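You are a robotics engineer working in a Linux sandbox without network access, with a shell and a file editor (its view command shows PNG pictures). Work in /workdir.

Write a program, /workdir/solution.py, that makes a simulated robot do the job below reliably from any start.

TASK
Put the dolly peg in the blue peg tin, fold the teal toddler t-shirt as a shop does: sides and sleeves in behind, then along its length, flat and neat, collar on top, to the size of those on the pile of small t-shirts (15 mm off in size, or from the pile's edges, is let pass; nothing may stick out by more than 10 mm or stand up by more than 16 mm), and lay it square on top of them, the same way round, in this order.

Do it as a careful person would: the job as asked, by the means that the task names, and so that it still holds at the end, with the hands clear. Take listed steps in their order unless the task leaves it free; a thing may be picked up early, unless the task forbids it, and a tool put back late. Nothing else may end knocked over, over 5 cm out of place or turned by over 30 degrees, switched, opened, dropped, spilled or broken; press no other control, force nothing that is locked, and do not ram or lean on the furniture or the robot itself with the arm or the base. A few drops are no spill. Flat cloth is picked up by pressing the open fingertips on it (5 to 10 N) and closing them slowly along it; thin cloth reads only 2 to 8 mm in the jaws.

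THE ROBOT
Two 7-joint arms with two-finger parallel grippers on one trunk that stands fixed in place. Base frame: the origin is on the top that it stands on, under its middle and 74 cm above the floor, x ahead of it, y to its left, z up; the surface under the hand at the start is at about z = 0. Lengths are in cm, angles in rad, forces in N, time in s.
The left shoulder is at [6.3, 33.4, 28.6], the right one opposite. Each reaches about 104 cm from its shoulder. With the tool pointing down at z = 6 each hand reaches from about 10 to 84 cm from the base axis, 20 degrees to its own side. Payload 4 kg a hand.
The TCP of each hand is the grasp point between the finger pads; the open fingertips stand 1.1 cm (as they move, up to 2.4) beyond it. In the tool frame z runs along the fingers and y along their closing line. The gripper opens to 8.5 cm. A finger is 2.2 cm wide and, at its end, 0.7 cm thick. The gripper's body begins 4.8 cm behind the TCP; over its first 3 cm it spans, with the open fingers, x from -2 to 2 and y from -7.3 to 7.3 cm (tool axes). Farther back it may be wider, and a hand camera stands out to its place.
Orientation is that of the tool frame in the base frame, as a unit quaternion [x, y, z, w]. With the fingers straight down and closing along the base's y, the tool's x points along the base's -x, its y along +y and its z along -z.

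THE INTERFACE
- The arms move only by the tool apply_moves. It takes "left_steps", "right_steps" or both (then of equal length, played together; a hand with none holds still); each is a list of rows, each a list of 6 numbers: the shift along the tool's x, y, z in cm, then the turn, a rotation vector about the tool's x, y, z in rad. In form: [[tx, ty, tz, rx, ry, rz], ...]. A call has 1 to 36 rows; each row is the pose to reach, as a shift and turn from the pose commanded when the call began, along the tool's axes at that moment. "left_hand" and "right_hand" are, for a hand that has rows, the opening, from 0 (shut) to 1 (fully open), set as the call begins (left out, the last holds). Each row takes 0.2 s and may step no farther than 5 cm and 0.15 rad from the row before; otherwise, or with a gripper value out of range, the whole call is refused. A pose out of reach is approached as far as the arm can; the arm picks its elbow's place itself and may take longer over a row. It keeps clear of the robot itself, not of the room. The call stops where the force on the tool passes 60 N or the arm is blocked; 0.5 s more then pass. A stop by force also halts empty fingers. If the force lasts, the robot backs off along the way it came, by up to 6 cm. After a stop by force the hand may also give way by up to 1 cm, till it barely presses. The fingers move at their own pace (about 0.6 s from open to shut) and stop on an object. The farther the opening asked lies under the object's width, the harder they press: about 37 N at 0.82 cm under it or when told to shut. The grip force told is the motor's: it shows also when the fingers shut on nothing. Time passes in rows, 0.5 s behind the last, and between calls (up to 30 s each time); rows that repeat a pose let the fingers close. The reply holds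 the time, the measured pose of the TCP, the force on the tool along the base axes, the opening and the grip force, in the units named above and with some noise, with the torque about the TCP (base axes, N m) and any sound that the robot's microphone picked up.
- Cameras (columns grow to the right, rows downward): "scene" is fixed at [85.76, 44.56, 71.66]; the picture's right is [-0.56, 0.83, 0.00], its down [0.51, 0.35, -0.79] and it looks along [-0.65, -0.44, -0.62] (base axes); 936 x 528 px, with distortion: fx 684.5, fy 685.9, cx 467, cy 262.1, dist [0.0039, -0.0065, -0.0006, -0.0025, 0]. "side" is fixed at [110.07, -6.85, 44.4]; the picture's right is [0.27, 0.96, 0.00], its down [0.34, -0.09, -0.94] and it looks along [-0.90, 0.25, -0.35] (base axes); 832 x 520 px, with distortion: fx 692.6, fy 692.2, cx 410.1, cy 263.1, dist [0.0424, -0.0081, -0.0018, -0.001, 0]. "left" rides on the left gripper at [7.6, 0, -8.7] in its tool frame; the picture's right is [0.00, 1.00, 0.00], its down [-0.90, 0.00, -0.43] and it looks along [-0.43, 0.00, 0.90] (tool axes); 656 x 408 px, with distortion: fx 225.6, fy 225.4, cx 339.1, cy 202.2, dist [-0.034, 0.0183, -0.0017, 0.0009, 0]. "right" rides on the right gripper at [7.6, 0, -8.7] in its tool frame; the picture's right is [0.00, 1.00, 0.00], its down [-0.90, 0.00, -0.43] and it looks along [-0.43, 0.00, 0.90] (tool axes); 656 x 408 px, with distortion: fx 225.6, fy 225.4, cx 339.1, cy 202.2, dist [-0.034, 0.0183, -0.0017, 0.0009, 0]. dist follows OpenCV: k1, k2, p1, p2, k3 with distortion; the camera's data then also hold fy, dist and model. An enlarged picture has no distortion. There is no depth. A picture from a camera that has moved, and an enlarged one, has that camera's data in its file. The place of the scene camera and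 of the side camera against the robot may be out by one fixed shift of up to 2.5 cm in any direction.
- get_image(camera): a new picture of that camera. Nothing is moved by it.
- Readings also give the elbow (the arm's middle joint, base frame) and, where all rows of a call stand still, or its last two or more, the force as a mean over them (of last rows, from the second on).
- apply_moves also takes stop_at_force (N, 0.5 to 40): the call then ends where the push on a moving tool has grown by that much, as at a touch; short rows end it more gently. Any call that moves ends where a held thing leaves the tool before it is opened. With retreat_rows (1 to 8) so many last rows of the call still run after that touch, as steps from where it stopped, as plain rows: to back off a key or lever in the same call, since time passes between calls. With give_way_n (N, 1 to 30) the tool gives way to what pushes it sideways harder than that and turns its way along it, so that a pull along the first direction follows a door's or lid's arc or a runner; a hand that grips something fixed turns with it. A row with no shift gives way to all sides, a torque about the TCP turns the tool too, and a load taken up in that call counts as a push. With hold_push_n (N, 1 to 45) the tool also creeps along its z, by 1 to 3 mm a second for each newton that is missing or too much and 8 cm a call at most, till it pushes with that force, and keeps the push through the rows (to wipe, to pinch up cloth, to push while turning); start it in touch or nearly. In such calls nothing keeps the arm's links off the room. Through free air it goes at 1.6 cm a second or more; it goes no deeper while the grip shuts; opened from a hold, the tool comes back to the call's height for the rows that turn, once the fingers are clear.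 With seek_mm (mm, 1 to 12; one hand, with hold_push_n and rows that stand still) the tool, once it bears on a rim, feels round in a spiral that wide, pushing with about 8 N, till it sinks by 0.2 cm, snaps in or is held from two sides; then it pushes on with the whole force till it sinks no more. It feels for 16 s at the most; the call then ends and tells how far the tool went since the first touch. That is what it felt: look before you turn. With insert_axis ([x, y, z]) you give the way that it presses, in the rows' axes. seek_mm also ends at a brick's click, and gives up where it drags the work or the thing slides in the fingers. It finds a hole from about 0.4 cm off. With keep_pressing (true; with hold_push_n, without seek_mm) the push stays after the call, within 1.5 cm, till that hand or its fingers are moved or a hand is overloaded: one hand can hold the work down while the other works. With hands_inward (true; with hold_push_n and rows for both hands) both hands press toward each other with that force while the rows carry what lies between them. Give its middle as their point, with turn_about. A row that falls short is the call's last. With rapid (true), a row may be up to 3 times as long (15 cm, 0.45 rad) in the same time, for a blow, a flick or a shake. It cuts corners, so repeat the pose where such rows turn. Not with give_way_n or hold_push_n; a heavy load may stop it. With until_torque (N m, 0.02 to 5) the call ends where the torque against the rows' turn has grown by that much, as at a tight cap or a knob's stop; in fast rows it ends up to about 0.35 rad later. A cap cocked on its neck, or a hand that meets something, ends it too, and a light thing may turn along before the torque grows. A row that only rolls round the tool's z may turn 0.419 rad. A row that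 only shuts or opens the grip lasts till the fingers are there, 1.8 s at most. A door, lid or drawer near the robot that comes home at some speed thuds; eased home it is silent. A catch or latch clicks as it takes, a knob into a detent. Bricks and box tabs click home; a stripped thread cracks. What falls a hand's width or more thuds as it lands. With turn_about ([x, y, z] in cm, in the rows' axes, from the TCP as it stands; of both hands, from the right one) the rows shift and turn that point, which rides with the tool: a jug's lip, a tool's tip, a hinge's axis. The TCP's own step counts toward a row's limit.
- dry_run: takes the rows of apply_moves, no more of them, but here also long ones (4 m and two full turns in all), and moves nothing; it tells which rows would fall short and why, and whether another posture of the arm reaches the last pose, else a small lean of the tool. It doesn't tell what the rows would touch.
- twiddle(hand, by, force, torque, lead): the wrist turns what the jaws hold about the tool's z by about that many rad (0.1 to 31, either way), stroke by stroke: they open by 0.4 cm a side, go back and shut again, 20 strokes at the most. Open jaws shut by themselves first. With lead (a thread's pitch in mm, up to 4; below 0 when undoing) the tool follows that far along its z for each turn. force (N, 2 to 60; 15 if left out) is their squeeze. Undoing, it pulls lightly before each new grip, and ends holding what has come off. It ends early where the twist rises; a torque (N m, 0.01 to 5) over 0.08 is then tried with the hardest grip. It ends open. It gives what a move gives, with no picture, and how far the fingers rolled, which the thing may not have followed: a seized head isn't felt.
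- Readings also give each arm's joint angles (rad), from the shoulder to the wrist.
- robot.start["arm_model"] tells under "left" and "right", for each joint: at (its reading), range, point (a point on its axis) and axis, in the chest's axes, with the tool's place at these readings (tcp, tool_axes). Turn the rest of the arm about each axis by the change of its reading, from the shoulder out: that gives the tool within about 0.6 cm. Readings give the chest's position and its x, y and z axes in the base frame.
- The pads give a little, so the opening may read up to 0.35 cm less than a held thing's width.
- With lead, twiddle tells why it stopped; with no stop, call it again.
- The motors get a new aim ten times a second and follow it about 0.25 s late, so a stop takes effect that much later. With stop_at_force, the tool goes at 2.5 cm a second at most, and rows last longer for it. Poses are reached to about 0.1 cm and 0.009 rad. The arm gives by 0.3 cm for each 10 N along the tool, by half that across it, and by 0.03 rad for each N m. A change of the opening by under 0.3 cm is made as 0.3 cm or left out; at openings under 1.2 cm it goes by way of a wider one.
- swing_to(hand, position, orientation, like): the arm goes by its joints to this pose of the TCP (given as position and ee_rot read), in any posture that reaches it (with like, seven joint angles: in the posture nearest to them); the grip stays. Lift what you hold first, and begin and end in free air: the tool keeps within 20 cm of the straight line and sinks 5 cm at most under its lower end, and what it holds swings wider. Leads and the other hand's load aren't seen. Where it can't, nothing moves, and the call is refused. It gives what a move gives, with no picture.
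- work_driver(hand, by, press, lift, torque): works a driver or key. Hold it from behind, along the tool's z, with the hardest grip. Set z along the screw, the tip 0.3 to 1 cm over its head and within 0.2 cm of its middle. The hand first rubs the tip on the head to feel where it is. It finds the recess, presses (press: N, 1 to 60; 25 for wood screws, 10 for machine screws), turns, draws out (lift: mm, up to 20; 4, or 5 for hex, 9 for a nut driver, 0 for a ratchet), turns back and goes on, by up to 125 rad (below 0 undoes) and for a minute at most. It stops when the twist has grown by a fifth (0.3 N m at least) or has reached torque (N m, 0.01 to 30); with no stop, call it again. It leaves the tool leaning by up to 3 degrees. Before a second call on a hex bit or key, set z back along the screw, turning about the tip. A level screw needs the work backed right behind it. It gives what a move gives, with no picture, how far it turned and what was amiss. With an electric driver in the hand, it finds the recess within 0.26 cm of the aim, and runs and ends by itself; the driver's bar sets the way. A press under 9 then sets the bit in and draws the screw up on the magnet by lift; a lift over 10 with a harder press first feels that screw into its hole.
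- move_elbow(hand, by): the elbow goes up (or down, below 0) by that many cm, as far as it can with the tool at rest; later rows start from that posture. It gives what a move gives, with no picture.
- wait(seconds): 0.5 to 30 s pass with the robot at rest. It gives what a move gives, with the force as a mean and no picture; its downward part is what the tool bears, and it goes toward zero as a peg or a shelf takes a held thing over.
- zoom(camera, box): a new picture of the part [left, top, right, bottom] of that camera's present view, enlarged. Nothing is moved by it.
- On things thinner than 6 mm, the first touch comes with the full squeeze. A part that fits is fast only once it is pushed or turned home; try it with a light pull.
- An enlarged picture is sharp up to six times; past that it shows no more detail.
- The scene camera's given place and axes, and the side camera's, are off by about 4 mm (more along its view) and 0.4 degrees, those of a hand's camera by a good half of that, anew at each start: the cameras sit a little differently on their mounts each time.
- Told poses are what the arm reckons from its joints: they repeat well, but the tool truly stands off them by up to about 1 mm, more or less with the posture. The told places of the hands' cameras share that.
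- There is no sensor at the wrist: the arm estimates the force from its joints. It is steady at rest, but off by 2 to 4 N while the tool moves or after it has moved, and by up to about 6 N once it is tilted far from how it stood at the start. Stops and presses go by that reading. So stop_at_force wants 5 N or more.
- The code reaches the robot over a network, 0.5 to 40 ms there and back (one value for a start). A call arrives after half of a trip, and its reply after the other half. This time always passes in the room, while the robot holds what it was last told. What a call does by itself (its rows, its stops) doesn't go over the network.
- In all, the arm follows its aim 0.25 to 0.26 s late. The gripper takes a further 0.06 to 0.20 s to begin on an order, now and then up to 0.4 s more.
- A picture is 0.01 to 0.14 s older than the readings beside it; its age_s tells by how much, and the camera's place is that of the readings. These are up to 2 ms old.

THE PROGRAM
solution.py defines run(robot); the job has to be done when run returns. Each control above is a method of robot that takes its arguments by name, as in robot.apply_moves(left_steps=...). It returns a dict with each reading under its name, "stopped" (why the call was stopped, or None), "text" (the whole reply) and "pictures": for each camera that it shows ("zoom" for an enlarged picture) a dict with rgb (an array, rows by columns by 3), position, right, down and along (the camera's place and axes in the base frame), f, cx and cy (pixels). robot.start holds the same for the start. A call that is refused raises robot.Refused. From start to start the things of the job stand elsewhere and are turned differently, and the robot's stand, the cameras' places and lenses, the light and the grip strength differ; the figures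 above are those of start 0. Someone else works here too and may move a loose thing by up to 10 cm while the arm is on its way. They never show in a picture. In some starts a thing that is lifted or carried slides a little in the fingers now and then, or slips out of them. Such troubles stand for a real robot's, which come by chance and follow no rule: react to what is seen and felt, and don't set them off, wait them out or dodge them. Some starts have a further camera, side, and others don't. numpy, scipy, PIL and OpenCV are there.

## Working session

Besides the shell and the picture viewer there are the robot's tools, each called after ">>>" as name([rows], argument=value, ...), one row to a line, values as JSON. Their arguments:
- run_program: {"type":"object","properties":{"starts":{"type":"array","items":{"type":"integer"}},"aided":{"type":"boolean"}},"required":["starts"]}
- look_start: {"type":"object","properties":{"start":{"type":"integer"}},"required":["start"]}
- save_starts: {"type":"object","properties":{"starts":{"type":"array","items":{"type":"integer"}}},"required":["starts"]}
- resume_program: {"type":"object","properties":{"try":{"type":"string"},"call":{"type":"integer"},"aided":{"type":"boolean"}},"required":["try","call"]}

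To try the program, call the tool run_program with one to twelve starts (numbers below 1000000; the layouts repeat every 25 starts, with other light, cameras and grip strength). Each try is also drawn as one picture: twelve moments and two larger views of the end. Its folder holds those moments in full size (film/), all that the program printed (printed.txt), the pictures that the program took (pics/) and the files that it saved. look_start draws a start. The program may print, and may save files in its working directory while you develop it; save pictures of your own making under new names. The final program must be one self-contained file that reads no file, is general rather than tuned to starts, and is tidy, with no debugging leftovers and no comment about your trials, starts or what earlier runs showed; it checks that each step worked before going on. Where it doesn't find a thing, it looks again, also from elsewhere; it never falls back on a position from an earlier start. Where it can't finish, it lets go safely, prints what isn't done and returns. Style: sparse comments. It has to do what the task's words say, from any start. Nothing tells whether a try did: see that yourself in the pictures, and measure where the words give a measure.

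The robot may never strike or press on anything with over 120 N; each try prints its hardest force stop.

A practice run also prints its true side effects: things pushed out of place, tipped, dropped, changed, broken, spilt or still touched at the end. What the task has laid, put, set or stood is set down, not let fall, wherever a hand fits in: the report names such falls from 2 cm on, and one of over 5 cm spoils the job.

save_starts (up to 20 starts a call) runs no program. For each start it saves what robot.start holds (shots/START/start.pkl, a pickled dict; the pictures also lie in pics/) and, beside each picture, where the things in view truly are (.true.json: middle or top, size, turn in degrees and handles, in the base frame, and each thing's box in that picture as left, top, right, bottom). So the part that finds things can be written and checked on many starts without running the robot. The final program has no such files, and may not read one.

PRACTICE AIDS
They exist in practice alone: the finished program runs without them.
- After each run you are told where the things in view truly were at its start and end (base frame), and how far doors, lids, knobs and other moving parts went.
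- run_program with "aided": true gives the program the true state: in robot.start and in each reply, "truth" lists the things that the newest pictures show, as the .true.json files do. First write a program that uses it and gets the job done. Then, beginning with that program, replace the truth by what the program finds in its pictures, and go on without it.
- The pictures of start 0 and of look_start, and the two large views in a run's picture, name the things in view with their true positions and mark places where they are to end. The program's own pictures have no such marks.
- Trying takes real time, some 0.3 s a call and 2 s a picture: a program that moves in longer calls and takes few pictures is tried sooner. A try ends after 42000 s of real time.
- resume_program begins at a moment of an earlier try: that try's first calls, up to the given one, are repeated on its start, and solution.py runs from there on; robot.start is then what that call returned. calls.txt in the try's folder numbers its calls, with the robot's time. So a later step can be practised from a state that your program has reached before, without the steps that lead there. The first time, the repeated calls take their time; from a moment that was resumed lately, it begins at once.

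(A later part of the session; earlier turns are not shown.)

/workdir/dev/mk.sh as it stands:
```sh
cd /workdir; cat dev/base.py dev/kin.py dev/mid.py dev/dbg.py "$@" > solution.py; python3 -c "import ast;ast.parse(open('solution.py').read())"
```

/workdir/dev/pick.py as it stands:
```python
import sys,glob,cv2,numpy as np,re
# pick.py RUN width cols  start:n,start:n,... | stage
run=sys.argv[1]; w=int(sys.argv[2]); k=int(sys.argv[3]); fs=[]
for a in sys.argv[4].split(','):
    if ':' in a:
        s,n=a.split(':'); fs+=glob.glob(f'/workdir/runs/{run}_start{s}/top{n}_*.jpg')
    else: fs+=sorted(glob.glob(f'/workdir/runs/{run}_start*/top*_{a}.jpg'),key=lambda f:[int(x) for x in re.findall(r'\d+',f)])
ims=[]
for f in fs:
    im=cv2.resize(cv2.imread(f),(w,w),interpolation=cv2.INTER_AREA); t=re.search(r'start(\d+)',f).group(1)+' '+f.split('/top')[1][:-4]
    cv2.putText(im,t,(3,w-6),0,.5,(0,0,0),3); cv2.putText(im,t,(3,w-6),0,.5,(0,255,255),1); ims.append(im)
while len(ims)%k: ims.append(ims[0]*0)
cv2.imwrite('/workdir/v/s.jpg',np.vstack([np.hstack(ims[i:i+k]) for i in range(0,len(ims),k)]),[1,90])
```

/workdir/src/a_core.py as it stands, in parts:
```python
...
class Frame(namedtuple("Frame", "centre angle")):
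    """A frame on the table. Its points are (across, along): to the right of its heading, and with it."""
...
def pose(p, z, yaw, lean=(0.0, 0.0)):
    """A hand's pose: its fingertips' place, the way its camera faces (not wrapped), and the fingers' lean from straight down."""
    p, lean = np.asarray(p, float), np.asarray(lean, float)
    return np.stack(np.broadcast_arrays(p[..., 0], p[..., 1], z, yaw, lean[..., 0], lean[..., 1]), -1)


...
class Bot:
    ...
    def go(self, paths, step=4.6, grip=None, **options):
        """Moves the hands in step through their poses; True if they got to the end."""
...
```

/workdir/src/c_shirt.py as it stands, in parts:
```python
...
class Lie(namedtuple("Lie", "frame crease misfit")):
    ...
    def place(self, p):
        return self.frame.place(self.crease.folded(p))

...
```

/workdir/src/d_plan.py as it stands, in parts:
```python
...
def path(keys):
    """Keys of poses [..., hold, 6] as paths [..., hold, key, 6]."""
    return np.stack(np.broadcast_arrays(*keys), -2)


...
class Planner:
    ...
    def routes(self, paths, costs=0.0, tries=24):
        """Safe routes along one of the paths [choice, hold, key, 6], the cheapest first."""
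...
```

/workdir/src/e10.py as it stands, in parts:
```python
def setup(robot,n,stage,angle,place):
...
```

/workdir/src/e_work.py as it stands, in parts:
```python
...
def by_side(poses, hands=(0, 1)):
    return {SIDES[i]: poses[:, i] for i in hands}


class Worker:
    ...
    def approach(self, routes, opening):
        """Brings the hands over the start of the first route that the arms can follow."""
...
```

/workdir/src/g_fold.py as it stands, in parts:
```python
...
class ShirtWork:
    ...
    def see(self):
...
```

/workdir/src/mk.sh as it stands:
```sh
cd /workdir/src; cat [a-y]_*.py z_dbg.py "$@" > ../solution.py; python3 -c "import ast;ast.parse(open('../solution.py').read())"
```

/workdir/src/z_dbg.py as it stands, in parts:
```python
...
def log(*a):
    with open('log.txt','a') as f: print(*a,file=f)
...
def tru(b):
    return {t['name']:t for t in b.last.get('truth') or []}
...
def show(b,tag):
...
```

```bash
cd /workdir; python3 dev/pick.py 027 380 5 stacked; grep -E "CANNOT|GO CUT|NO ROUTE" runs/027_*/log.txt | cut -c1-260 | head -20
```

```text
runs/027_start402/log.txt:[   84r  51.1s]    GO CUT STOP  | l [45.9, 51.0, 28.3] w8.52 g0.1 F[-0.6, -1.9, -0.7] | r [58.9, -25.6, 3.0] w1.39 g20.8 F[-0.3, -1.2, 1.5]
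runs/027_start402/log.txt:   CANNOT left hand would fall short: row 9, 10, 11 (row 9: the arm would meet the other arm; short by 1.9 cm and 0.0 rad; another posture of the arm reaches the last pose) {'left': [27.0, -11.2, 9.6, 1.6, 0.0, 0.0]}
runs/027_start409/log.txt:[   79r  50.2s]    GO CUT STOP  | l [46.0, 51.0, 28.4] w8.53 g0.0 F[-0.1, -3.9, 1.8] | r [54.2, -18.7, 3.2] w1.4 g20.8 F[-1.2, 0.1, 1.1]
runs/027_start409/log.txt:   NO ROUTE [1.2, 1.2, 1.2, 1.2]
runs/027_start409/log.txt:   NO ROUTE [1.4, 1.4, 1.4, 1.4]
runs/027_start412/log.txt:[   77r  49.5s]    GO CUT STOP  | l [46.0, 51.0, 28.3] w8.52 g0.1 F[-0.4, 0.9, 1.6] | r [60.1, -30.2, 3.2] w1.4 g20.4 F[-0.2, 0.7, -0.2]
runs/027_start418/log.txt:[   85r  50.7s]    GO CUT STOP  | l [46.0, 51.0, 28.5] w8.5 g0.0 F[-0.9, 1.1, -0.1] | r [60.6, -20.2, 3.0] w1.4 g20.5 F[-1.2, 0.9, 0.3]
runs/027_start422/log.txt:[  100r  52.0s]    GO CUT STOP  | l [45.9, 50.9, 28.3] w8.52 g0.1 F[0.4, -1.8, 0.5] | r [49.2, -28.4, 3.0] w1.39 g22.0 F[1.1, -1.1, 1.0]
runs/027_start424/log.txt:[   80r  49.9s]    GO CUT STOP  | l [46.0, 51.0, 28.3] w8.52 g0.0 F[2.3, -0.3, -1.1] | r [57.4, -30.3, 3.3] w1.39 g22.7 F[0.6, -1.1, 0.4]
runs/027_start427/log.txt:[  104r  50.6s]    GO CUT STOP  | l [46.1, 51.1, 28.6] w8.53 g0.2 F[1.6, -2.1, -3.1] | r [59.3, -25.1, 3.1] w1.4 g28.2 F[0.0, 0.8, 0.3]
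runs/027_start434/log.txt:[   74r  48.2s]    GO CUT STOP  | l [46.0, 50.9, 28.4] w8.53 g0.2 F[1.5, -1.6, -0.1] | r [54.2, -18.6, 3.1] w1.4 g22.0 F[0.4, -1.2, 2.2]
runs/027_start434/log.txt:   NO ROUTE [2.3, 2.3, 2.4, 2.4]
runs/027_start434/log.txt:   CANNOT left hand would fall short: row 15, 16, 17, 18, 19, 20 (row 15: the arm would meet the other arm; short by 2.1 cm and 0.0 rad; another posture of the arm reaches the last pose) {'left': [25.7, -21.6, 9.6, 1.7, 0.0, 0.0]}
runs/027_start434/log.txt:   CANNOT left hand would fall short: row 12, 13, 14, 15, 16, 17 (row 12: the arm would meet the other arm; short by 1.4 cm and 0.0 rad; another posture of the arm reaches the last pose) {'left': [18.9, -8.3, 9.6, 1.7, 0.0, 0.0]}
runs/027_start437/log.txt:[   76r  50.5s]    GO CUT STOP  | l [46.0, 51.1, 28.4] w8.51 g0.0 F[0.4, 0.2, -0.1] | r [59.4, -30.4, 3.2] w1.41 g18.7 F[0.7, 1.3, 0.3]
runs/027_start443/log.txt:[  114r  57.7s]    GO CUT STOP  | l [46.0, 51.0, 28.3] w8.52 g0.0 F[-0.5, -0.4, -0.5] | r [60.9, -20.7, 3.1] w1.4 g16.7 F[1.6, -0.4, 0.4]
runs/027_start447/log.txt:[  102r  48.9s]    GO CUT STOP  | l [46.0, 51.0, 28.4] w8.5 g0.0 F[-0.2, -1.4, 0.0] | r [48.9, -28.3, 3.1] w1.4 g27.4 F[0.5, -0.6, 0.7]
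runs/027_start447/log.txt:   CANNOT left hand would fall short: row 11 (row 11: the arm would meet the other arm; short by 4.7 cm and 0.175 rad; another posture of the arm reaches the last pose) / right hand would fall short: row 11 (row 11: the arm would meet
runs/027_start447/log.txt:   CANNOT left hand would fall short: row 11 (row 11: the arm would meet the other arm; short by 4.2 cm and 0.192 rad; another posture of the arm reaches the last pose) / right hand would fall short: row 11 (row 11: the arm would meet
runs/027_start447/log.txt:   CANNOT left hand would fall short: row 11 (row 11: the arm would meet the other arm; short by 3.6 cm and 0.262 rad; another posture of the arm reaches the last pose) / right hand would fall short: row 11 (row 11: the arm would meet
```

View /workdir/v/s.jpg

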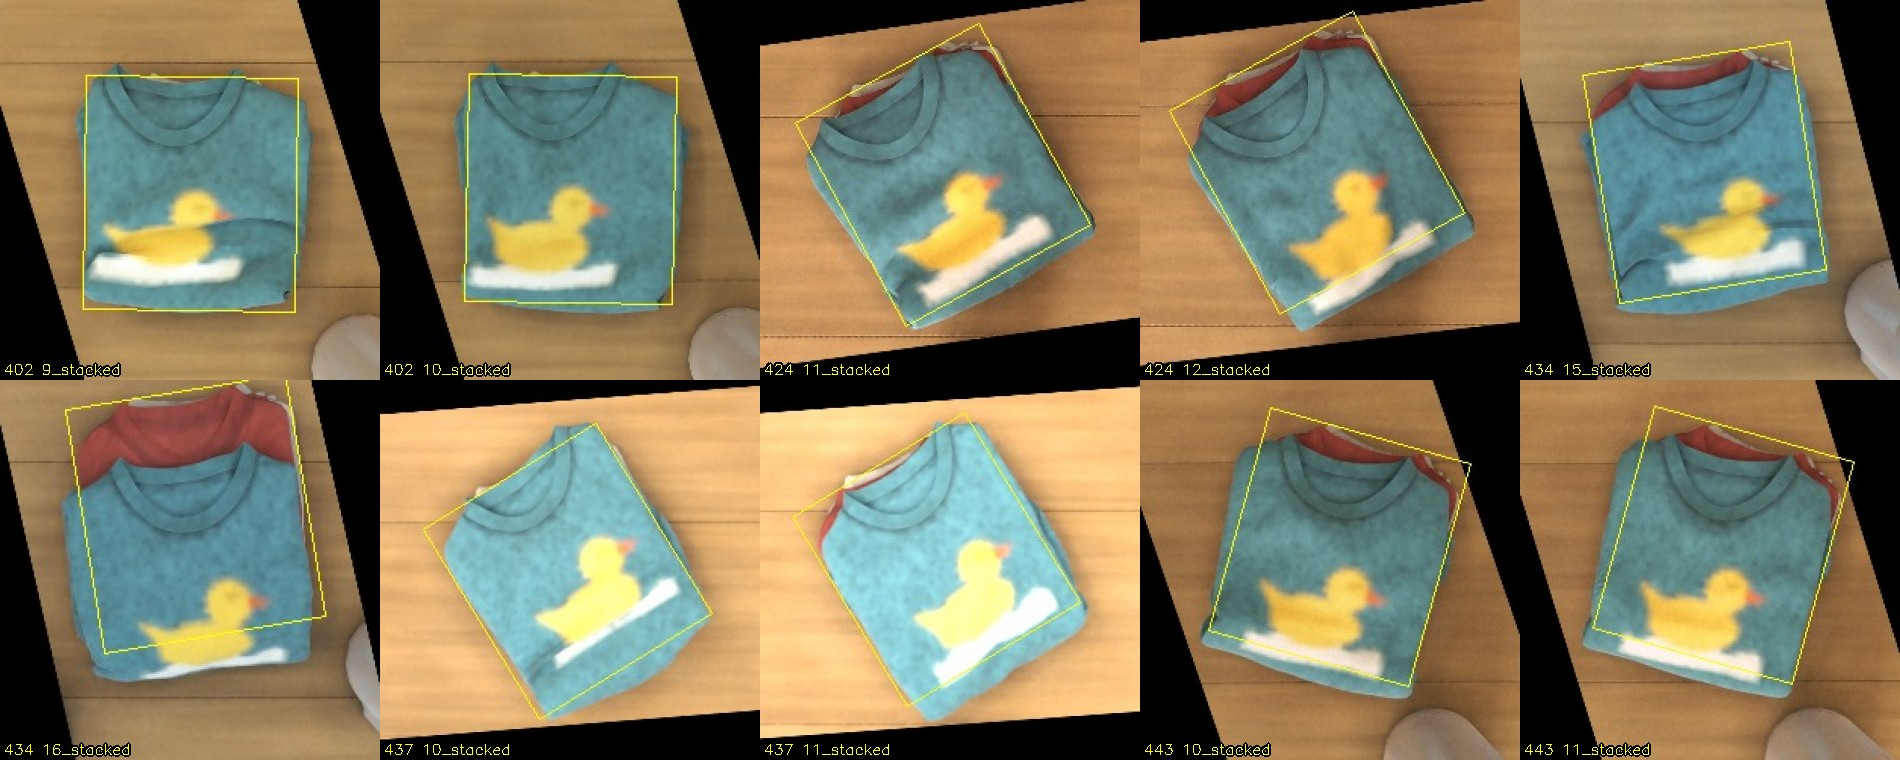

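```bash
cd /workdir; grep -h "^pile" runs/027_start{443,424,434}/log.txt; cat > src/x3.txt <<'E'
SLACK=3.5
def nudge(W,S,shift,turn,low,opening,spots,way):
    f=S.pile.frame; g=Frame(f.place(shift),f.angle+turn); b=W.bot; fl=4.1
    keys=[pose(F.place(spots),fl+z,np.array([F.angle+way])) for F,z in ((f,6),(f,low),(g,low),(g,6))]
    route=W.approach(W.planner.routes(path(keys)),opening)
    if not route: log('no route'); return
    P=by_side(route.poses,route.hands)
    b.go({s:[p[1],p[1]] for s,p in P.items()},step=2); show(b,f'down {shift} {turn} {low} {opening} {spots}')
    b.go({s:[p[2],p[2]] for s,p in P.items()},step=0.4); show(b,'moved')
    b.go({s:[p[3]] for s,p in P.items()})
    S.see(); log('pile',tru(b).get('folded red t-shirt'),tru(b).get('folded cream t-shirt'))
def experiment(robot):
    W,S=setup(robot,337,'stacked',31,(29,-31)); S.size=S.pile.size+0.5; S.see()
    nudge(W,S,(0,1.5),0,0.3,6,[(0,-2)],0)
    nudge(W,S,(1.5,0),0,0.3,6,[(0,-2)],math.pi/2)
    nudge(W,S,(-1.5,0),0,0.0,6,[(0,-2)],math.pi/2)
    nudge(W,S,(0,0),-0.1,0.2,7,[(0,-2)],0)
    nudge(W,S,(0,-1.5),0.1,0.3,5,[(-6.8,-2),(6.8,-2)],math.pi/2)
E
sh src/mk.sh e9.py e10.py x3.txt
```

```text
pile [24.88, -23.45] -17.9 [17.2, 19.0] true [25.2, -23.6, 3.0] -109.0 [18.0, 19.9, 2.0]
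pile [25.08, -24.11] -15.6 [17.2, 19.0] true [25.4, -24.3, 3.0] -106.0 [18.0, 19.9, 2.0]
pile [28.26, -29.88] 28.4 [17.2, 19.0] true [28.3, -29.4, 3.0] -61.0 [18.0, 19.9, 2.0]
pile [28.28, -29.89] 28.7 [17.3, 19.0] true [28.3, -29.4, 3.0] -61.0 [18.0, 19.9, 2.0]
pile [18.69, -15.71] 10.8 [17.3, 19.0] true [18.7, -15.8, 3.0] -79.0 [18.0, 19.9, 2.0]
pile [18.7, -15.57] 9.2 [17.2, 19.0] true [18.7, -15.6, 3.0] -80.0 [18.0, 19.9, 2.0]
```

>>> resume_program(try="024_start337", call=181, aided=true)

```text
start 337: the program ran to its end; ended at 424 s after 59 calls; force stops 0; side effects: none; picture: runs/028_start337/film.png
truly, at the start (base frame, cm): dolly peg middle [47.3, -39.7, 0.8], turned -67.0 degrees; peg tin top [59.9, -29.5, 0.4], turned -115.0 degrees; teal toddler t-shirt middle [38.8, -4.7, 2.3], its own corners (two of the hem, then the upper outer ends) [[30.9, -9.2, 0.2], [39.3, -12.7, 1.5], [46.7, -11.5, 1.1], [32.5, 4.0, 0.1]], the middle of its top edge [50.1, -4.8, 1.5], 24% lying open; folded red t-shirt middle [29.1, -31.1, 3.0], turned -59.0 degrees; folded cream t-shirt middle [29.8, -31.5, 1.0], turned -61.0 degrees; blue peg tin middle [59.9, -29.5, 1.8], turned -115.0 degrees
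truly, at the end (base frame, cm): dolly peg middle [59.8, -29.5, 1.2], turned -116.0 degrees; peg tin top [59.9, -29.5, 0.4], turned -115.0 degrees; teal toddler t-shirt middle [26.5, -32.9, 4.9], its own corners (two of the hem, then the upper outer ends) [[24.4, -20.2, 3.6], [36.5, -36.3, 4.7], [24.4, -29.3, 5.6], [30.3, -28.1, 4.7]], the middle of its top edge [37.9, -29.3, 4.2], 35% lying open; brown carton back top flap middle [43.4, 56.5, 1.1], turned to 0.0 degrees (shut 90.0, open 0.0); brown carton right top flap middle [43.0, 53.0, 0.4], turned to -0.0 degrees (shut 90.0, open 0.0); brown carton back wall middle [34.5, 56.5, 1.1], turned to 178.0 degrees (shut 90.0, open 0.0); brown carton right wall middle [34.5, 53.0, 0.4], turned to 2.0 degrees (shut 90.0, open 0.0); green tape gun middle [37.9, 34.2, 2.9], turned 5.0 degrees; brown carton right bottom flap middle [26.0, 53.0, 0.4], turned to -0.0 degrees (shut 90.0, open 0.0); brown carton back bottom flap middle [25.6, 56.5, 1.1], turned to 0.0 degrees (shut 90.0, open 0.0); brown carton front top flap middle [43.4, 71.5, 0.2], turned to 0.0 degrees (shut 90.0, open 0.0); brown carton left top flap middle [43.0, 75.0, 0.8], turned to 0.0 degrees (shut 90.0, open 0.0); brown carton left wall middle [34.5, 75.0, 0.8], turned to 2.0 degrees (shut 90.0, open 0.0); brown carton left bottom flap middle [26.0, 75.0, 0.8], turned to 0.0 degrees (shut 90.0, open 0.0)
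truly, parts that move: brown carton back top flap turns from 90 (shut) to 0 (open) degrees: 0 at the start, 0 to 0 on the way, 0 at the end; brown carton right top flap turns from 90 (shut) to 0 (open) degrees: -0 at the start, -0 to -0 on the way, -0 at the end; brown carton back wall turns from 90 (shut) to 0 (open) degrees: 178 at the start, 178 to 178 on the way, 178 at the end; brown carton right wall turns from 90 (shut) to 0 (open) degrees: 2 at the start, 2 to 2 on the way, 2 at the end; brown carton right bottom flap turns from 90 (shut) to 0 (open) degrees: -0 at the start, -0 to -0 on the way, -0 at the end; brown carton back bottom flap turns from 90 (shut) to 0 (open) degrees: 0 at the start, 0 to 0 on the way, 0 at the end; brown carton front top flap turns from 90 (shut) to 0 (open) degrees: 0 at the start, 0 to 0 on the way, 0 at the end; brown carton left top flap turns from 90 (shut) to 0 (open) degrees: 0 at the start, 0 to 0 on the way, 0 at the end
```

```bash
cd /workdir; ls; wc -l src/*; cat runs/028_start337/log.txt | tail -40; cat src/mk.sh; cat src/x3.txt
```

```text
cache
dev
old
old1
pics
q.txt
runs
shots
solution.py
src
start0
v
  258 src/a_core.py
  246 src/b_see.py
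  152 src/c_shirt.py
  195 src/d_plan.py
   48 src/e10.py
   27 src/e8.py
   78 src/e9.py
  161 src/e_work.py
   96 src/f_peg.py
  293 src/g_fold.py
   14 src/h_run.py
    1 src/mk.sh
    8 src/v1.txt
   56 src/x1.txt
   28 src/x2.txt
   18 src/x3.txt
   28 src/z_dbg.py
 1707 total
        area 387 print 62 block [29.0, -31.1] 32.0 size [19.5, 21.4] ragged 1.0
        corners vs pile [[-1.0, 0.8], [0.7, 1.1], [1.1, -0.7], [-0.6, -1.1]]
pile None None
[   81r 357.0s] down (1.5, 0) 0 0.3 6 [(0, -2)]  | l [27.2, -32.1, 6.7] w6.09 g0.0 F[0.5, 0.7, 1.0] | r [46.0, -51.0, 28.4] w8.53 g0.1 F[-0.4, -0.5, 0.4]
        tee [[26.7,-20.0,4.3],[36.4,-36.2,4.7],[25.5,-28.9,5.4],[31.5,-28.8,4.6]] neck [39.0,-30.0,4.2] top 7.9 open 0.34
[  100r 358.5s] moved  | l [27.9, -33.4, 6.7] w6.09 g0.4 F[-0.8, 1.8, 1.6] | r [46.0, -51.0, 28.4] w8.53 g0.0 F[-0.5, -0.5, 0.4]
        tee [[26.8,-20.0,4.4],[36.6,-36.3,4.6],[25.7,-29.5,5.8],[31.5,-28.8,4.7]] neck [39.5,-30.2,4.2] top 8.0 open 0.34
[  115r 366.3s] SEE 3 stacked  | l [45.9, 51.0, 28.4] w6.05 g0.0 F[0.5, 0.0, 0.0] | r [26.8, -32.5, 48.5] w8.53 g0.0 F[0.0, 0.9, 0.1]
        tee [[26.7,-20.0,4.3],[36.6,-36.3,4.7],[25.7,-29.3,5.6],[31.5,-28.8,4.7]] neck [39.5,-30.2,4.2] top 7.9 open 0.35
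        area 394 print 60 block [29.1, -31.3] 31.6 size [19.5, 21.7] ragged 1.2
        corners vs pile [[-0.8, 1.1], [0.9, 1.3], [1.2, -0.9], [-0.5, -1.1]]
pile None None
[  135r 376.0s] down (-1.5, 0) 0 0.0 6 [(0, -2)]  | l [27.1, -32.2, 6.7] w6.05 g1.1 F[-1.5, 0.7, 3.0] | r [46.0, -51.0, 28.4] w8.53 g0.1 F[1.0, 0.0, 0.8]
        tee [[26.7,-20.0,4.3],[36.6,-36.3,4.6],[25.7,-29.3,5.6],[31.4,-28.9,4.6]] neck [39.5,-30.2,4.2] top 7.9 open 0.35
[  159r 377.6s] moved  | l [26.5, -30.9, 6.6] w6.05 g0.8 F[2.1, -2.8, 1.7] | r [46.0, -51.0, 28.4] w8.53 g0.0 F[1.0, 0.1, 0.8]
        tee [[26.4,-19.8,3.6],[36.5,-36.2,4.7],[25.5,-28.8,5.5],[31.0,-28.1,4.6]] neck [38.9,-29.7,4.2] top 7.9 open 0.35
[  178r 385.1s] SEE 4 stacked  | l [46.0, 51.0, 28.4] w5.98 g0.2 F[2.0, -0.5, -0.6] | r [27.0, -32.7, 48.6] w8.53 g0.1 F[0.0, -0.6, 0.9]
        tee [[26.4,-19.8,3.6],[36.5,-36.2,4.6],[25.5,-28.8,5.5],[31.1,-28.1,4.7]] neck [39.0,-29.7,4.2] top 7.9 open 0.35
        area 402 print 61 block [29.0, -31.0] 31.7 size [19.8, 21.9] ragged 0.7
        corners vs pile [[-1.2, 1.2], [0.8, 1.4], [1.1, -1.0], [-0.9, -1.2]]
pile None None
[  201r 395.9s] down (0, 0) -0.1 0.2 7 [(0, -2)]  | l [27.1, -32.1, 6.6] w7.0 g0.6 F[0.9, 0.1, 1.5] | r [46.0, -51.0, 28.4] w8.53 g0.1 F[0.1, 0.6, 0.0]
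        tee [[26.4,-19.8,3.7],[36.5,-36.2,4.7],[25.5,-28.8,4.6],[31.1,-28.2,4.7]] neck [39.0,-29.7,4.2] top 7.6 open 0.36
[  215r 396.8s] moved  | l [27.1, -31.9, 6.6] w7.0 g0.1 F[-0.3, -0.5, 0.4] | r [46.0, -51.0, 28.4] w8.53 g0.0 F[0.2, 0.6, 0.1]
        tee [[26.4,-19.8,3.6],[36.5,-36.2,4.7],[25.5,-28.8,4.6],[31.1,-28.1,4.7]] neck [39.0,-29.7,4.2] top 7.5 open 0.35
[  231r 405.0s] SEE 5 stacked  | l [45.9, 51.0, 28.4] w7.0 g0.0 F[1.4, 0.5, 0.3] | r [26.9, -32.4, 48.5] w8.53 g0.0 F[0.5, -0.2, 0.7]
        tee [[26.4,-19.8,3.6],[36.5,-36.2,4.6],[25.4,-28.8,5.2],[31.1,-28.2,4.7]] neck [39.0,-29.7,4.2] top 7.8 open 0.35
        area 401 print 61 block [29.0, -31.0] 31.9 size [19.8, 21.8] ragged 0.8
        corners vs pile [[-1.3, 1.1], [0.8, 1.4], [1.1, -0.9], [-0.9, -1.2]]
pile None None
[  249r 414.8s] down (0, -1.5) 0.1 0.3 5 [(-6.8, -2), (6.8, -2)]  | l [23.6, -26.2, 6.9] w5.0 g0.1 F[1.0, 0.8, 3.2] | r [30.9, -38.1, 7.0] w5.13 g0.9 F[0.1, 0.2, 7.8]
        tee [[25.8,-19.5,4.0],[36.6,-36.3,4.5],[25.4,-28.8,5.4],[31.1,-28.2,4.6]] neck [39.0,-29.7,4.2] top 7.3 open 0.36
[  284r 416.7s] moved  | l [22.1, -27.4, 6.8] w5.07 g1.0 F[2.5, 2.0, 3.3] | r [30.4, -38.6, 7.0] w5.17 g0.8 F[1.7, 1.7, 5.1]
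        tee [[23.9,-20.0,4.6],[36.5,-36.4,4.6],[24.4,-29.4,5.6],[30.4,-28.1,4.6]] neck [38.0,-29.3,4.2] top 7.1 open 0.35
[  303r 424.3s] SEE 6 stacked  | l [46.0, 51.0, 28.5] w5.0 g0.1 F[1.1, 0.2, -0.4] | r [26.6, -32.3, 48.5] w8.53 g0.1 F[-0.6, -0.1, 0.0]
        tee [[24.4,-20.2,3.6],[36.5,-36.3,4.7],[24.4,-29.3,5.6],[30.3,-28.1,4.7]] neck [37.9,-29.3,4.2] top 6.9 open 0.35
        area 398 print 61 block [28.4, -31.3] 34.8 size [20.0, 21.4] ragged 1.2
        corners vs pile [[-2.0, -0.4], [0.2, 0.9], [1.6, -0.8], [-0.6, -2.2]]
pile None None
end 303
cd /workdir/src; cat [a-y]_*.py z_dbg.py "$@" > ../solution.py; python3 -c "import ast;ast.parse(open('../solution.py').read())"
SLACK=3.5
def nudge(W,S,shift,turn,low,opening,spots,way):
    f=S.pile.frame; g=Frame(f.place(shift),f.angle+turn); b=W.bot; fl=4.1
    keys=[pose(F.place(spots),fl+z,np.array([F.angle+way])) for F,z in ((f,6),(f,low),(g,low),(g,6))]
    route=W.approach(W.planner.routes(path(keys)),opening)
    if not route: log('no route'); return
    P=by_side(route.poses,route.hands)
    b.go({s:[p[1],p[1]] for s,p in P.items()},step=2); show(b,f'down {shift} {turn} {low} {opening} {spots}')
    b.go({s:[p[2],p[2]] for s,p in P.items()},step=0.4); show(b,'moved')
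    b.go({s:[p[3]] for s,p in P.items()})
    S.see(); log('pile',tru(b).get('folded red t-shirt'),tru(b).get('folded cream t-shirt'))
def experiment(robot):
    W,S=setup(robot,337,'stacked',31,(29,-31)); S.size=S.pile.size+0.5; S.see()
    nudge(W,S,(0,1.5),0,0.3,6,[(0,-2)],0)
    nudge(W,S,(1.5,0),0,0.3,6,[(0,-2)],math.pi/2)
    nudge(W,S,(-1.5,0),0,0.0,6,[(0,-2)],math.pi/2)
    nudge(W,S,(0,0),-0.1,0.2,7,[(0,-2)],0)
    nudge(W,S,(0,-1.5),0.1,0.3,5,[(-6.8,-2),(6.8,-2)],math.pi/2)
```

```bash
cd /workdir; cat src/a_core.py
```

```text
"""Puts the peg in its tin, spreads and folds the t-shirt, and lays it on the pile. Lengths are in cm."""
import itertools
import math
from collections import namedtuple

import cv2
import numpy as np
from scipy import ndimage, optimize
from scipy.spatial.transform import Rotation as Rot

SIDES = ("left", "right")
OTHER = {"left": "right", "right": "left"}
SIGN = {"left": 1, "right": -1}
UP = np.array([0.0, 0.0, 1.0])
OPEN = 8.5
TIP = 2.4
CAMERA_AT = np.array([7.6, 0.0, -8.7 - TIP])
UPPER, FORE, HAND, SHOULDER_Z = 42.1, 31.4, 31.0 + TIP, 28.6


class Trouble(Exception):
    """The job can't go on."""


def xy(p):
    return np.array(p[:2], float)


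def at(p, z):
    return np.array([p[0], p[1], z], float)


def norm(v):
    return np.linalg.norm(v, axis=-1)


def unit(v):
    return np.asarray(v, float) / (norm(v)[..., None] + 1e-12)


def dot(a, b):
    return (np.asarray(a) * b).sum(-1)


def wrap(a):
    return (a + math.pi) % (2 * math.pi) - math.pi


def heading(v):
    return np.arctan2(v[..., 1], v[..., 0])


def along(a):
    return np.stack([np.cos(a), np.sin(a)], -1)


def left_of(v):
    return np.stack([-v[..., 1], v[..., 0]], -1)


class Frame(namedtuple("Frame", "centre angle")):
    """A frame on the table. Its points are (across, along): to the right of its heading, and with it."""

    def way(self, v):
        v, ahead = np.asarray(v, float), along(self.angle)
        return v[..., 1:] * ahead - v[..., :1] * left_of(ahead)

    def place(self, p):
        return self.centre + self.way(p)

    def local(self, p):
        d, ahead = np.asarray(p) - self.centre, along(self.angle)
        return np.stack([-dot(d, left_of(ahead)), dot(d, ahead)], -1)


def pose(p, z, yaw, lean=(0.0, 0.0)):
    """A hand's pose: its fingertips' place, the way its camera faces (not wrapped), and the fingers' lean from straight down."""
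    p, lean = np.asarray(p, float), np.asarray(lean, float)
    return np.stack(np.broadcast_arrays(p[..., 0], p[..., 1], z, yaw, lean[..., 0], lean[..., 1]), -1)


def rotation(q):
    return Rot.from_rotvec([q[5], -q[4], 0]) * Rot.from_euler("z", q[3]) * Rot.from_quat([0, 1, 0, 0])


def pointing(q):
    tilt = norm(q[..., 4:])[..., None]
    return np.concatenate([q[..., 4:] * np.sinc(tilt / math.pi), -np.cos(tilt)], -1)


def tcp(q):
    return q[:3] - TIP * pointing(q)


def raised(q, by):
    return q + [0, 0, by, 0, 0, 0]


class Arm:
    """A rough model of an arm with its elbow up, good for ranking plans."""

    RADII = np.array([5.0] * 3 + [5.2] * 4 + [4.8] * 3 + [4.6] * 4 + [3.0, 3.0, 1.8, 2.8])
    HAND_BALLS = slice(10, None)

    def __init__(self, base):
        self.base, self.shoulder = base, at(base, SHOULDER_Z)

    def inward(self, p):
        """The yaw that has the wrist in the middle of its range."""
        return heading(p[..., :2] - self.base) + math.pi

    def joints(self, q):
        """Elbow and wrist, and how far the arm is from the ends of its reach."""
        way = pointing(q)
        wrist = q[..., :3] - HAND * way
        span = norm(wrist - self.shoulder)
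        ahead = unit(wrist - self.shoulder)
        cos = np.clip((UPPER ** 2 + span ** 2 - FORE ** 2) / (2 * UPPER * span), -1, 1)[..., None]
        elbow = self.shoulder + UPPER * (cos * ahead + np.sqrt(1 - cos ** 2) * unit(UP - ahead * ahead[..., 2:]))
        bend = np.arccos(np.clip(dot(unit(wrist - elbow), way), -1, 1))
        out = norm(wrist[..., :2] - self.base)
        return elbow, wrist, np.min([span - 25.5, 70.5 - span, (1.92 - bend) * 30, out - 14], 0)

    def twist(self, q):
        return self.inward(self.joints(q)[1]) - q[..., 3]

    def balls(self, q):
        elbow, wrist, _ = self.joints(q)
        way, tip = pointing(q), q[..., :3]
        side = np.concatenate([-along(q[..., 3]), 0 * tip[..., :1]], -1)
        side = unit(side - way * dot(side, way)[..., None])
        jaw = np.cross(way, side)
        points = [0 * tip + at(self.base, z) for z in (8, 18, SHOULDER_Z)]
        points += [self.shoulder + (elbow - self.shoulder) * t for t in (0.25, 0.5, 0.75, 1)]
        points += [elbow + (wrist - elbow) * t for t in (0.33, 0.67, 1)]
        points += [tip - way * d for d in (28, 23, 18, 13)]
        points += [tip - way * 8 + jaw * 2.8, tip - way * 8 - jaw * 2.8, tip - way * 2, tip - way * 12 + side * 7.6]
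        return np.stack(points, -2)

    def eye_pose(self, over, distance=58):
        """The pose that has the camera look at a place from as nearly above as it can, past the fingers."""
        out, tries = unit(over - self.base), []
        for tilt in sorted(np.arange(-10, 17) * 0.05, key=abs):
            q = pose(over - out * distance * math.sin(tilt), distance * math.cos(tilt), self.inward(over), out * (tilt + 0.17))
            q[:3] -= rotation(q).apply(CAMERA_AT)
            tries.append(q)
        return max(tries, key=lambda q: min(self.joints(q)[2], 1.5))


class Bot:
    """The robot, moved by poses of its fingertips."""

    def __init__(self, robot):
        self.robot, self.last = robot, robot.start
        start = robot.start if "arm_model" in robot.start else dev_model()  # DEV
        self.arm = {s: Arm(xy(start["arm_model"][s]["point"][0]) + xy(start["chest position"])) for s in SIDES}
        self.cmd = {s: self.measured(s) for s in SIDES}

    def measured(self, s):
        turn = Rot.from_quat(self.last[s + "_ee_rot"])
        way = turn.apply(UP)
        tip = self.last[s + "_position"] + TIP * way
        lean = unit(way[:2]) * math.acos(np.clip(-way[2], -1, 1))
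        yaw = heading((Rot.from_rotvec([-lean[1], lean[0], 0]) * turn).apply([-1, 0, 0]))
        joints = self.last[s + "_joint angles"]
        near = self.arm[s].inward(tip - HAND * way) - SIGN[s] * (joints[6] + joints[4] * math.cos(joints[5]))
        return pose(tip, tip[2], near + wrap(yaw - near), lean)

    def resync(self):
        """In free air: takes up where the hands are, if that isn't where they were sent."""
        for s in SIDES:
            miss = self.measured(s) - self.cmd[s]
            if norm(miss[:3]) > 0.6 or norm(miss[3:]) > 0.035:
                self.cmd[s] = self.measured(s)

    def contorted(self, s):
        return abs(self.last[s + "_joint angles"][2]) > 1.2

    def width(self, s):
        return self.last[s + "_width"]

    def rows(self, paths):
        args = {}
        for s, path in paths.items():
            back, turns = rotation(self.cmd[s]).inv(), [np.zeros(3)]
            for q in path:
                turn = (back * rotation(q)).as_rotvec()
                turns.append(min((turn, turn - 2 * math.pi * unit(turn)), key=lambda t: norm(t - turns[-1])))
            shifts = back.apply([tcp(q) - tcp(self.cmd[s]) for q in path])
            args[s + "_steps"] = np.c_[shifts, turns[1:]].round(4).tolist()
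        return args

    def steps(self, paths, step, turn):
        """The paths from where the hands are now, cut into rows no longer than step and turn."""
        paths = {s: np.vstack([self.cmd[s], path]) for s, path in paths.items()}
        gaps = np.array([np.diff(path, axis=0) for path in paths.values()])
        need = np.maximum(norm(gaps[..., :3]) / step, (np.abs(gaps[..., 3]) + norm(gaps[..., 4:])) / turn).max(0)
        counts = np.maximum(1, np.ceil(need)).astype(int)
        return {s: np.vstack([np.linspace(a, b, n + 1)[1:] for a, b, n in zip(path, path[1:], counts)])
                for s, path in paths.items()}

    def go(self, paths, step=4.6, grip=None, **options):
        """Moves the hands in step through their poses; True if they got to the end."""
        paths = self.steps(paths, step, 0.145)
        hands = {s + "_hand": min(1.0, width / OPEN) for s, width in (grip or {}).items()}
        turns = max(np.ptp(np.r_[self.cmd[s][3], path[:, 3]]) for s, path in paths.items())
        count = 36 if turns < 2.7 else 18
        for i in range(0, len(next(iter(paths.values()))), count):
            part = {s: path[i:i + count] for s, path in paths.items()}
            self.last = self.robot.apply_moves(**self.rows(part), **hands, **options)
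            cut = bool(self.last["stopped"]) or "out of reach" in self.last["text"]
            for s, path in part.items():
                self.cmd[s] = self.measured(s) if cut else path[-1]
            if cut:
                return False
        return True

    def can(self, paths):
        rows = self.rows(self.steps(paths, 25, 1.5))
        self.verdict = self.robot.dry_run(**{name: steps[:36] for name, steps in rows.items()})["text"]  # DEV
        return "fall short" not in self.verdict

    def grip(self, widths):
        return self.go({s: [self.cmd[s]] for s in widths}, grip=widths)

    def swing(self, s, q):
        arm = self.arm[s]
        like = [-SIGN[s] * float(heading(xy(q) - arm.base)), 0.3, 0.0, 1.3, 0.0, 1.4, SIGN[s] * float(arm.twist(q))]
        try:
            self.last = self.robot.swing_to(hand=s, position=tcp(q).tolist(), orientation=rotation(q).as_quat().tolist(), like=like)
        except self.robot.Refused:
            return False
        self.cmd[s] = self.measured(s)
        return not self.last["stopped"]

    def picture(self, camera):
        return self.robot.get_image(camera=camera)["pictures"][camera]

    def zoom(self, camera, picture, centre, radius):
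        ring = centre + radius * along(np.arange(12) * math.pi / 6)
        uv = np.nan_to_num(project(picture, np.c_[ring, np.zeros(12)]))
        size = np.array(picture["rgb"].shape[1::-1])
        low = np.clip(uv.min(0), 0, size - 40)
        box = np.r_[low, np.clip(uv.max(0), low + 40, size)]
        return self.robot.zoom(camera=camera, box=box.astype(int).tolist())["pictures"]["zoom"]


def project(picture, points):
    d = np.asarray(points, float) - picture["position"]
    z = d @ picture["along"]
    z = np.where(z < 1, np.nan, z)
    x, y = d @ picture["right"] / z, d @ picture["down"] / z
    k = picture.get("dist")
    if k is not None:
        r2 = x * x + y * y
        g = np.where(r2 < 4, 1 + k[0] * r2 + k[1] * r2 ** 2 + k[4] * r2 ** 3, np.nan)
        x, y = x * g + 2 * k[2] * x * y + k[3] * (r2 + 2 * x * x), y * g + k[2] * (r2 + 2 * y * y) + 2 * k[3] * x * y
    return np.stack([picture["cx"] + picture["f"] * x, picture["cy"] + picture.get("fy", picture["f"]) * y], -1)
```

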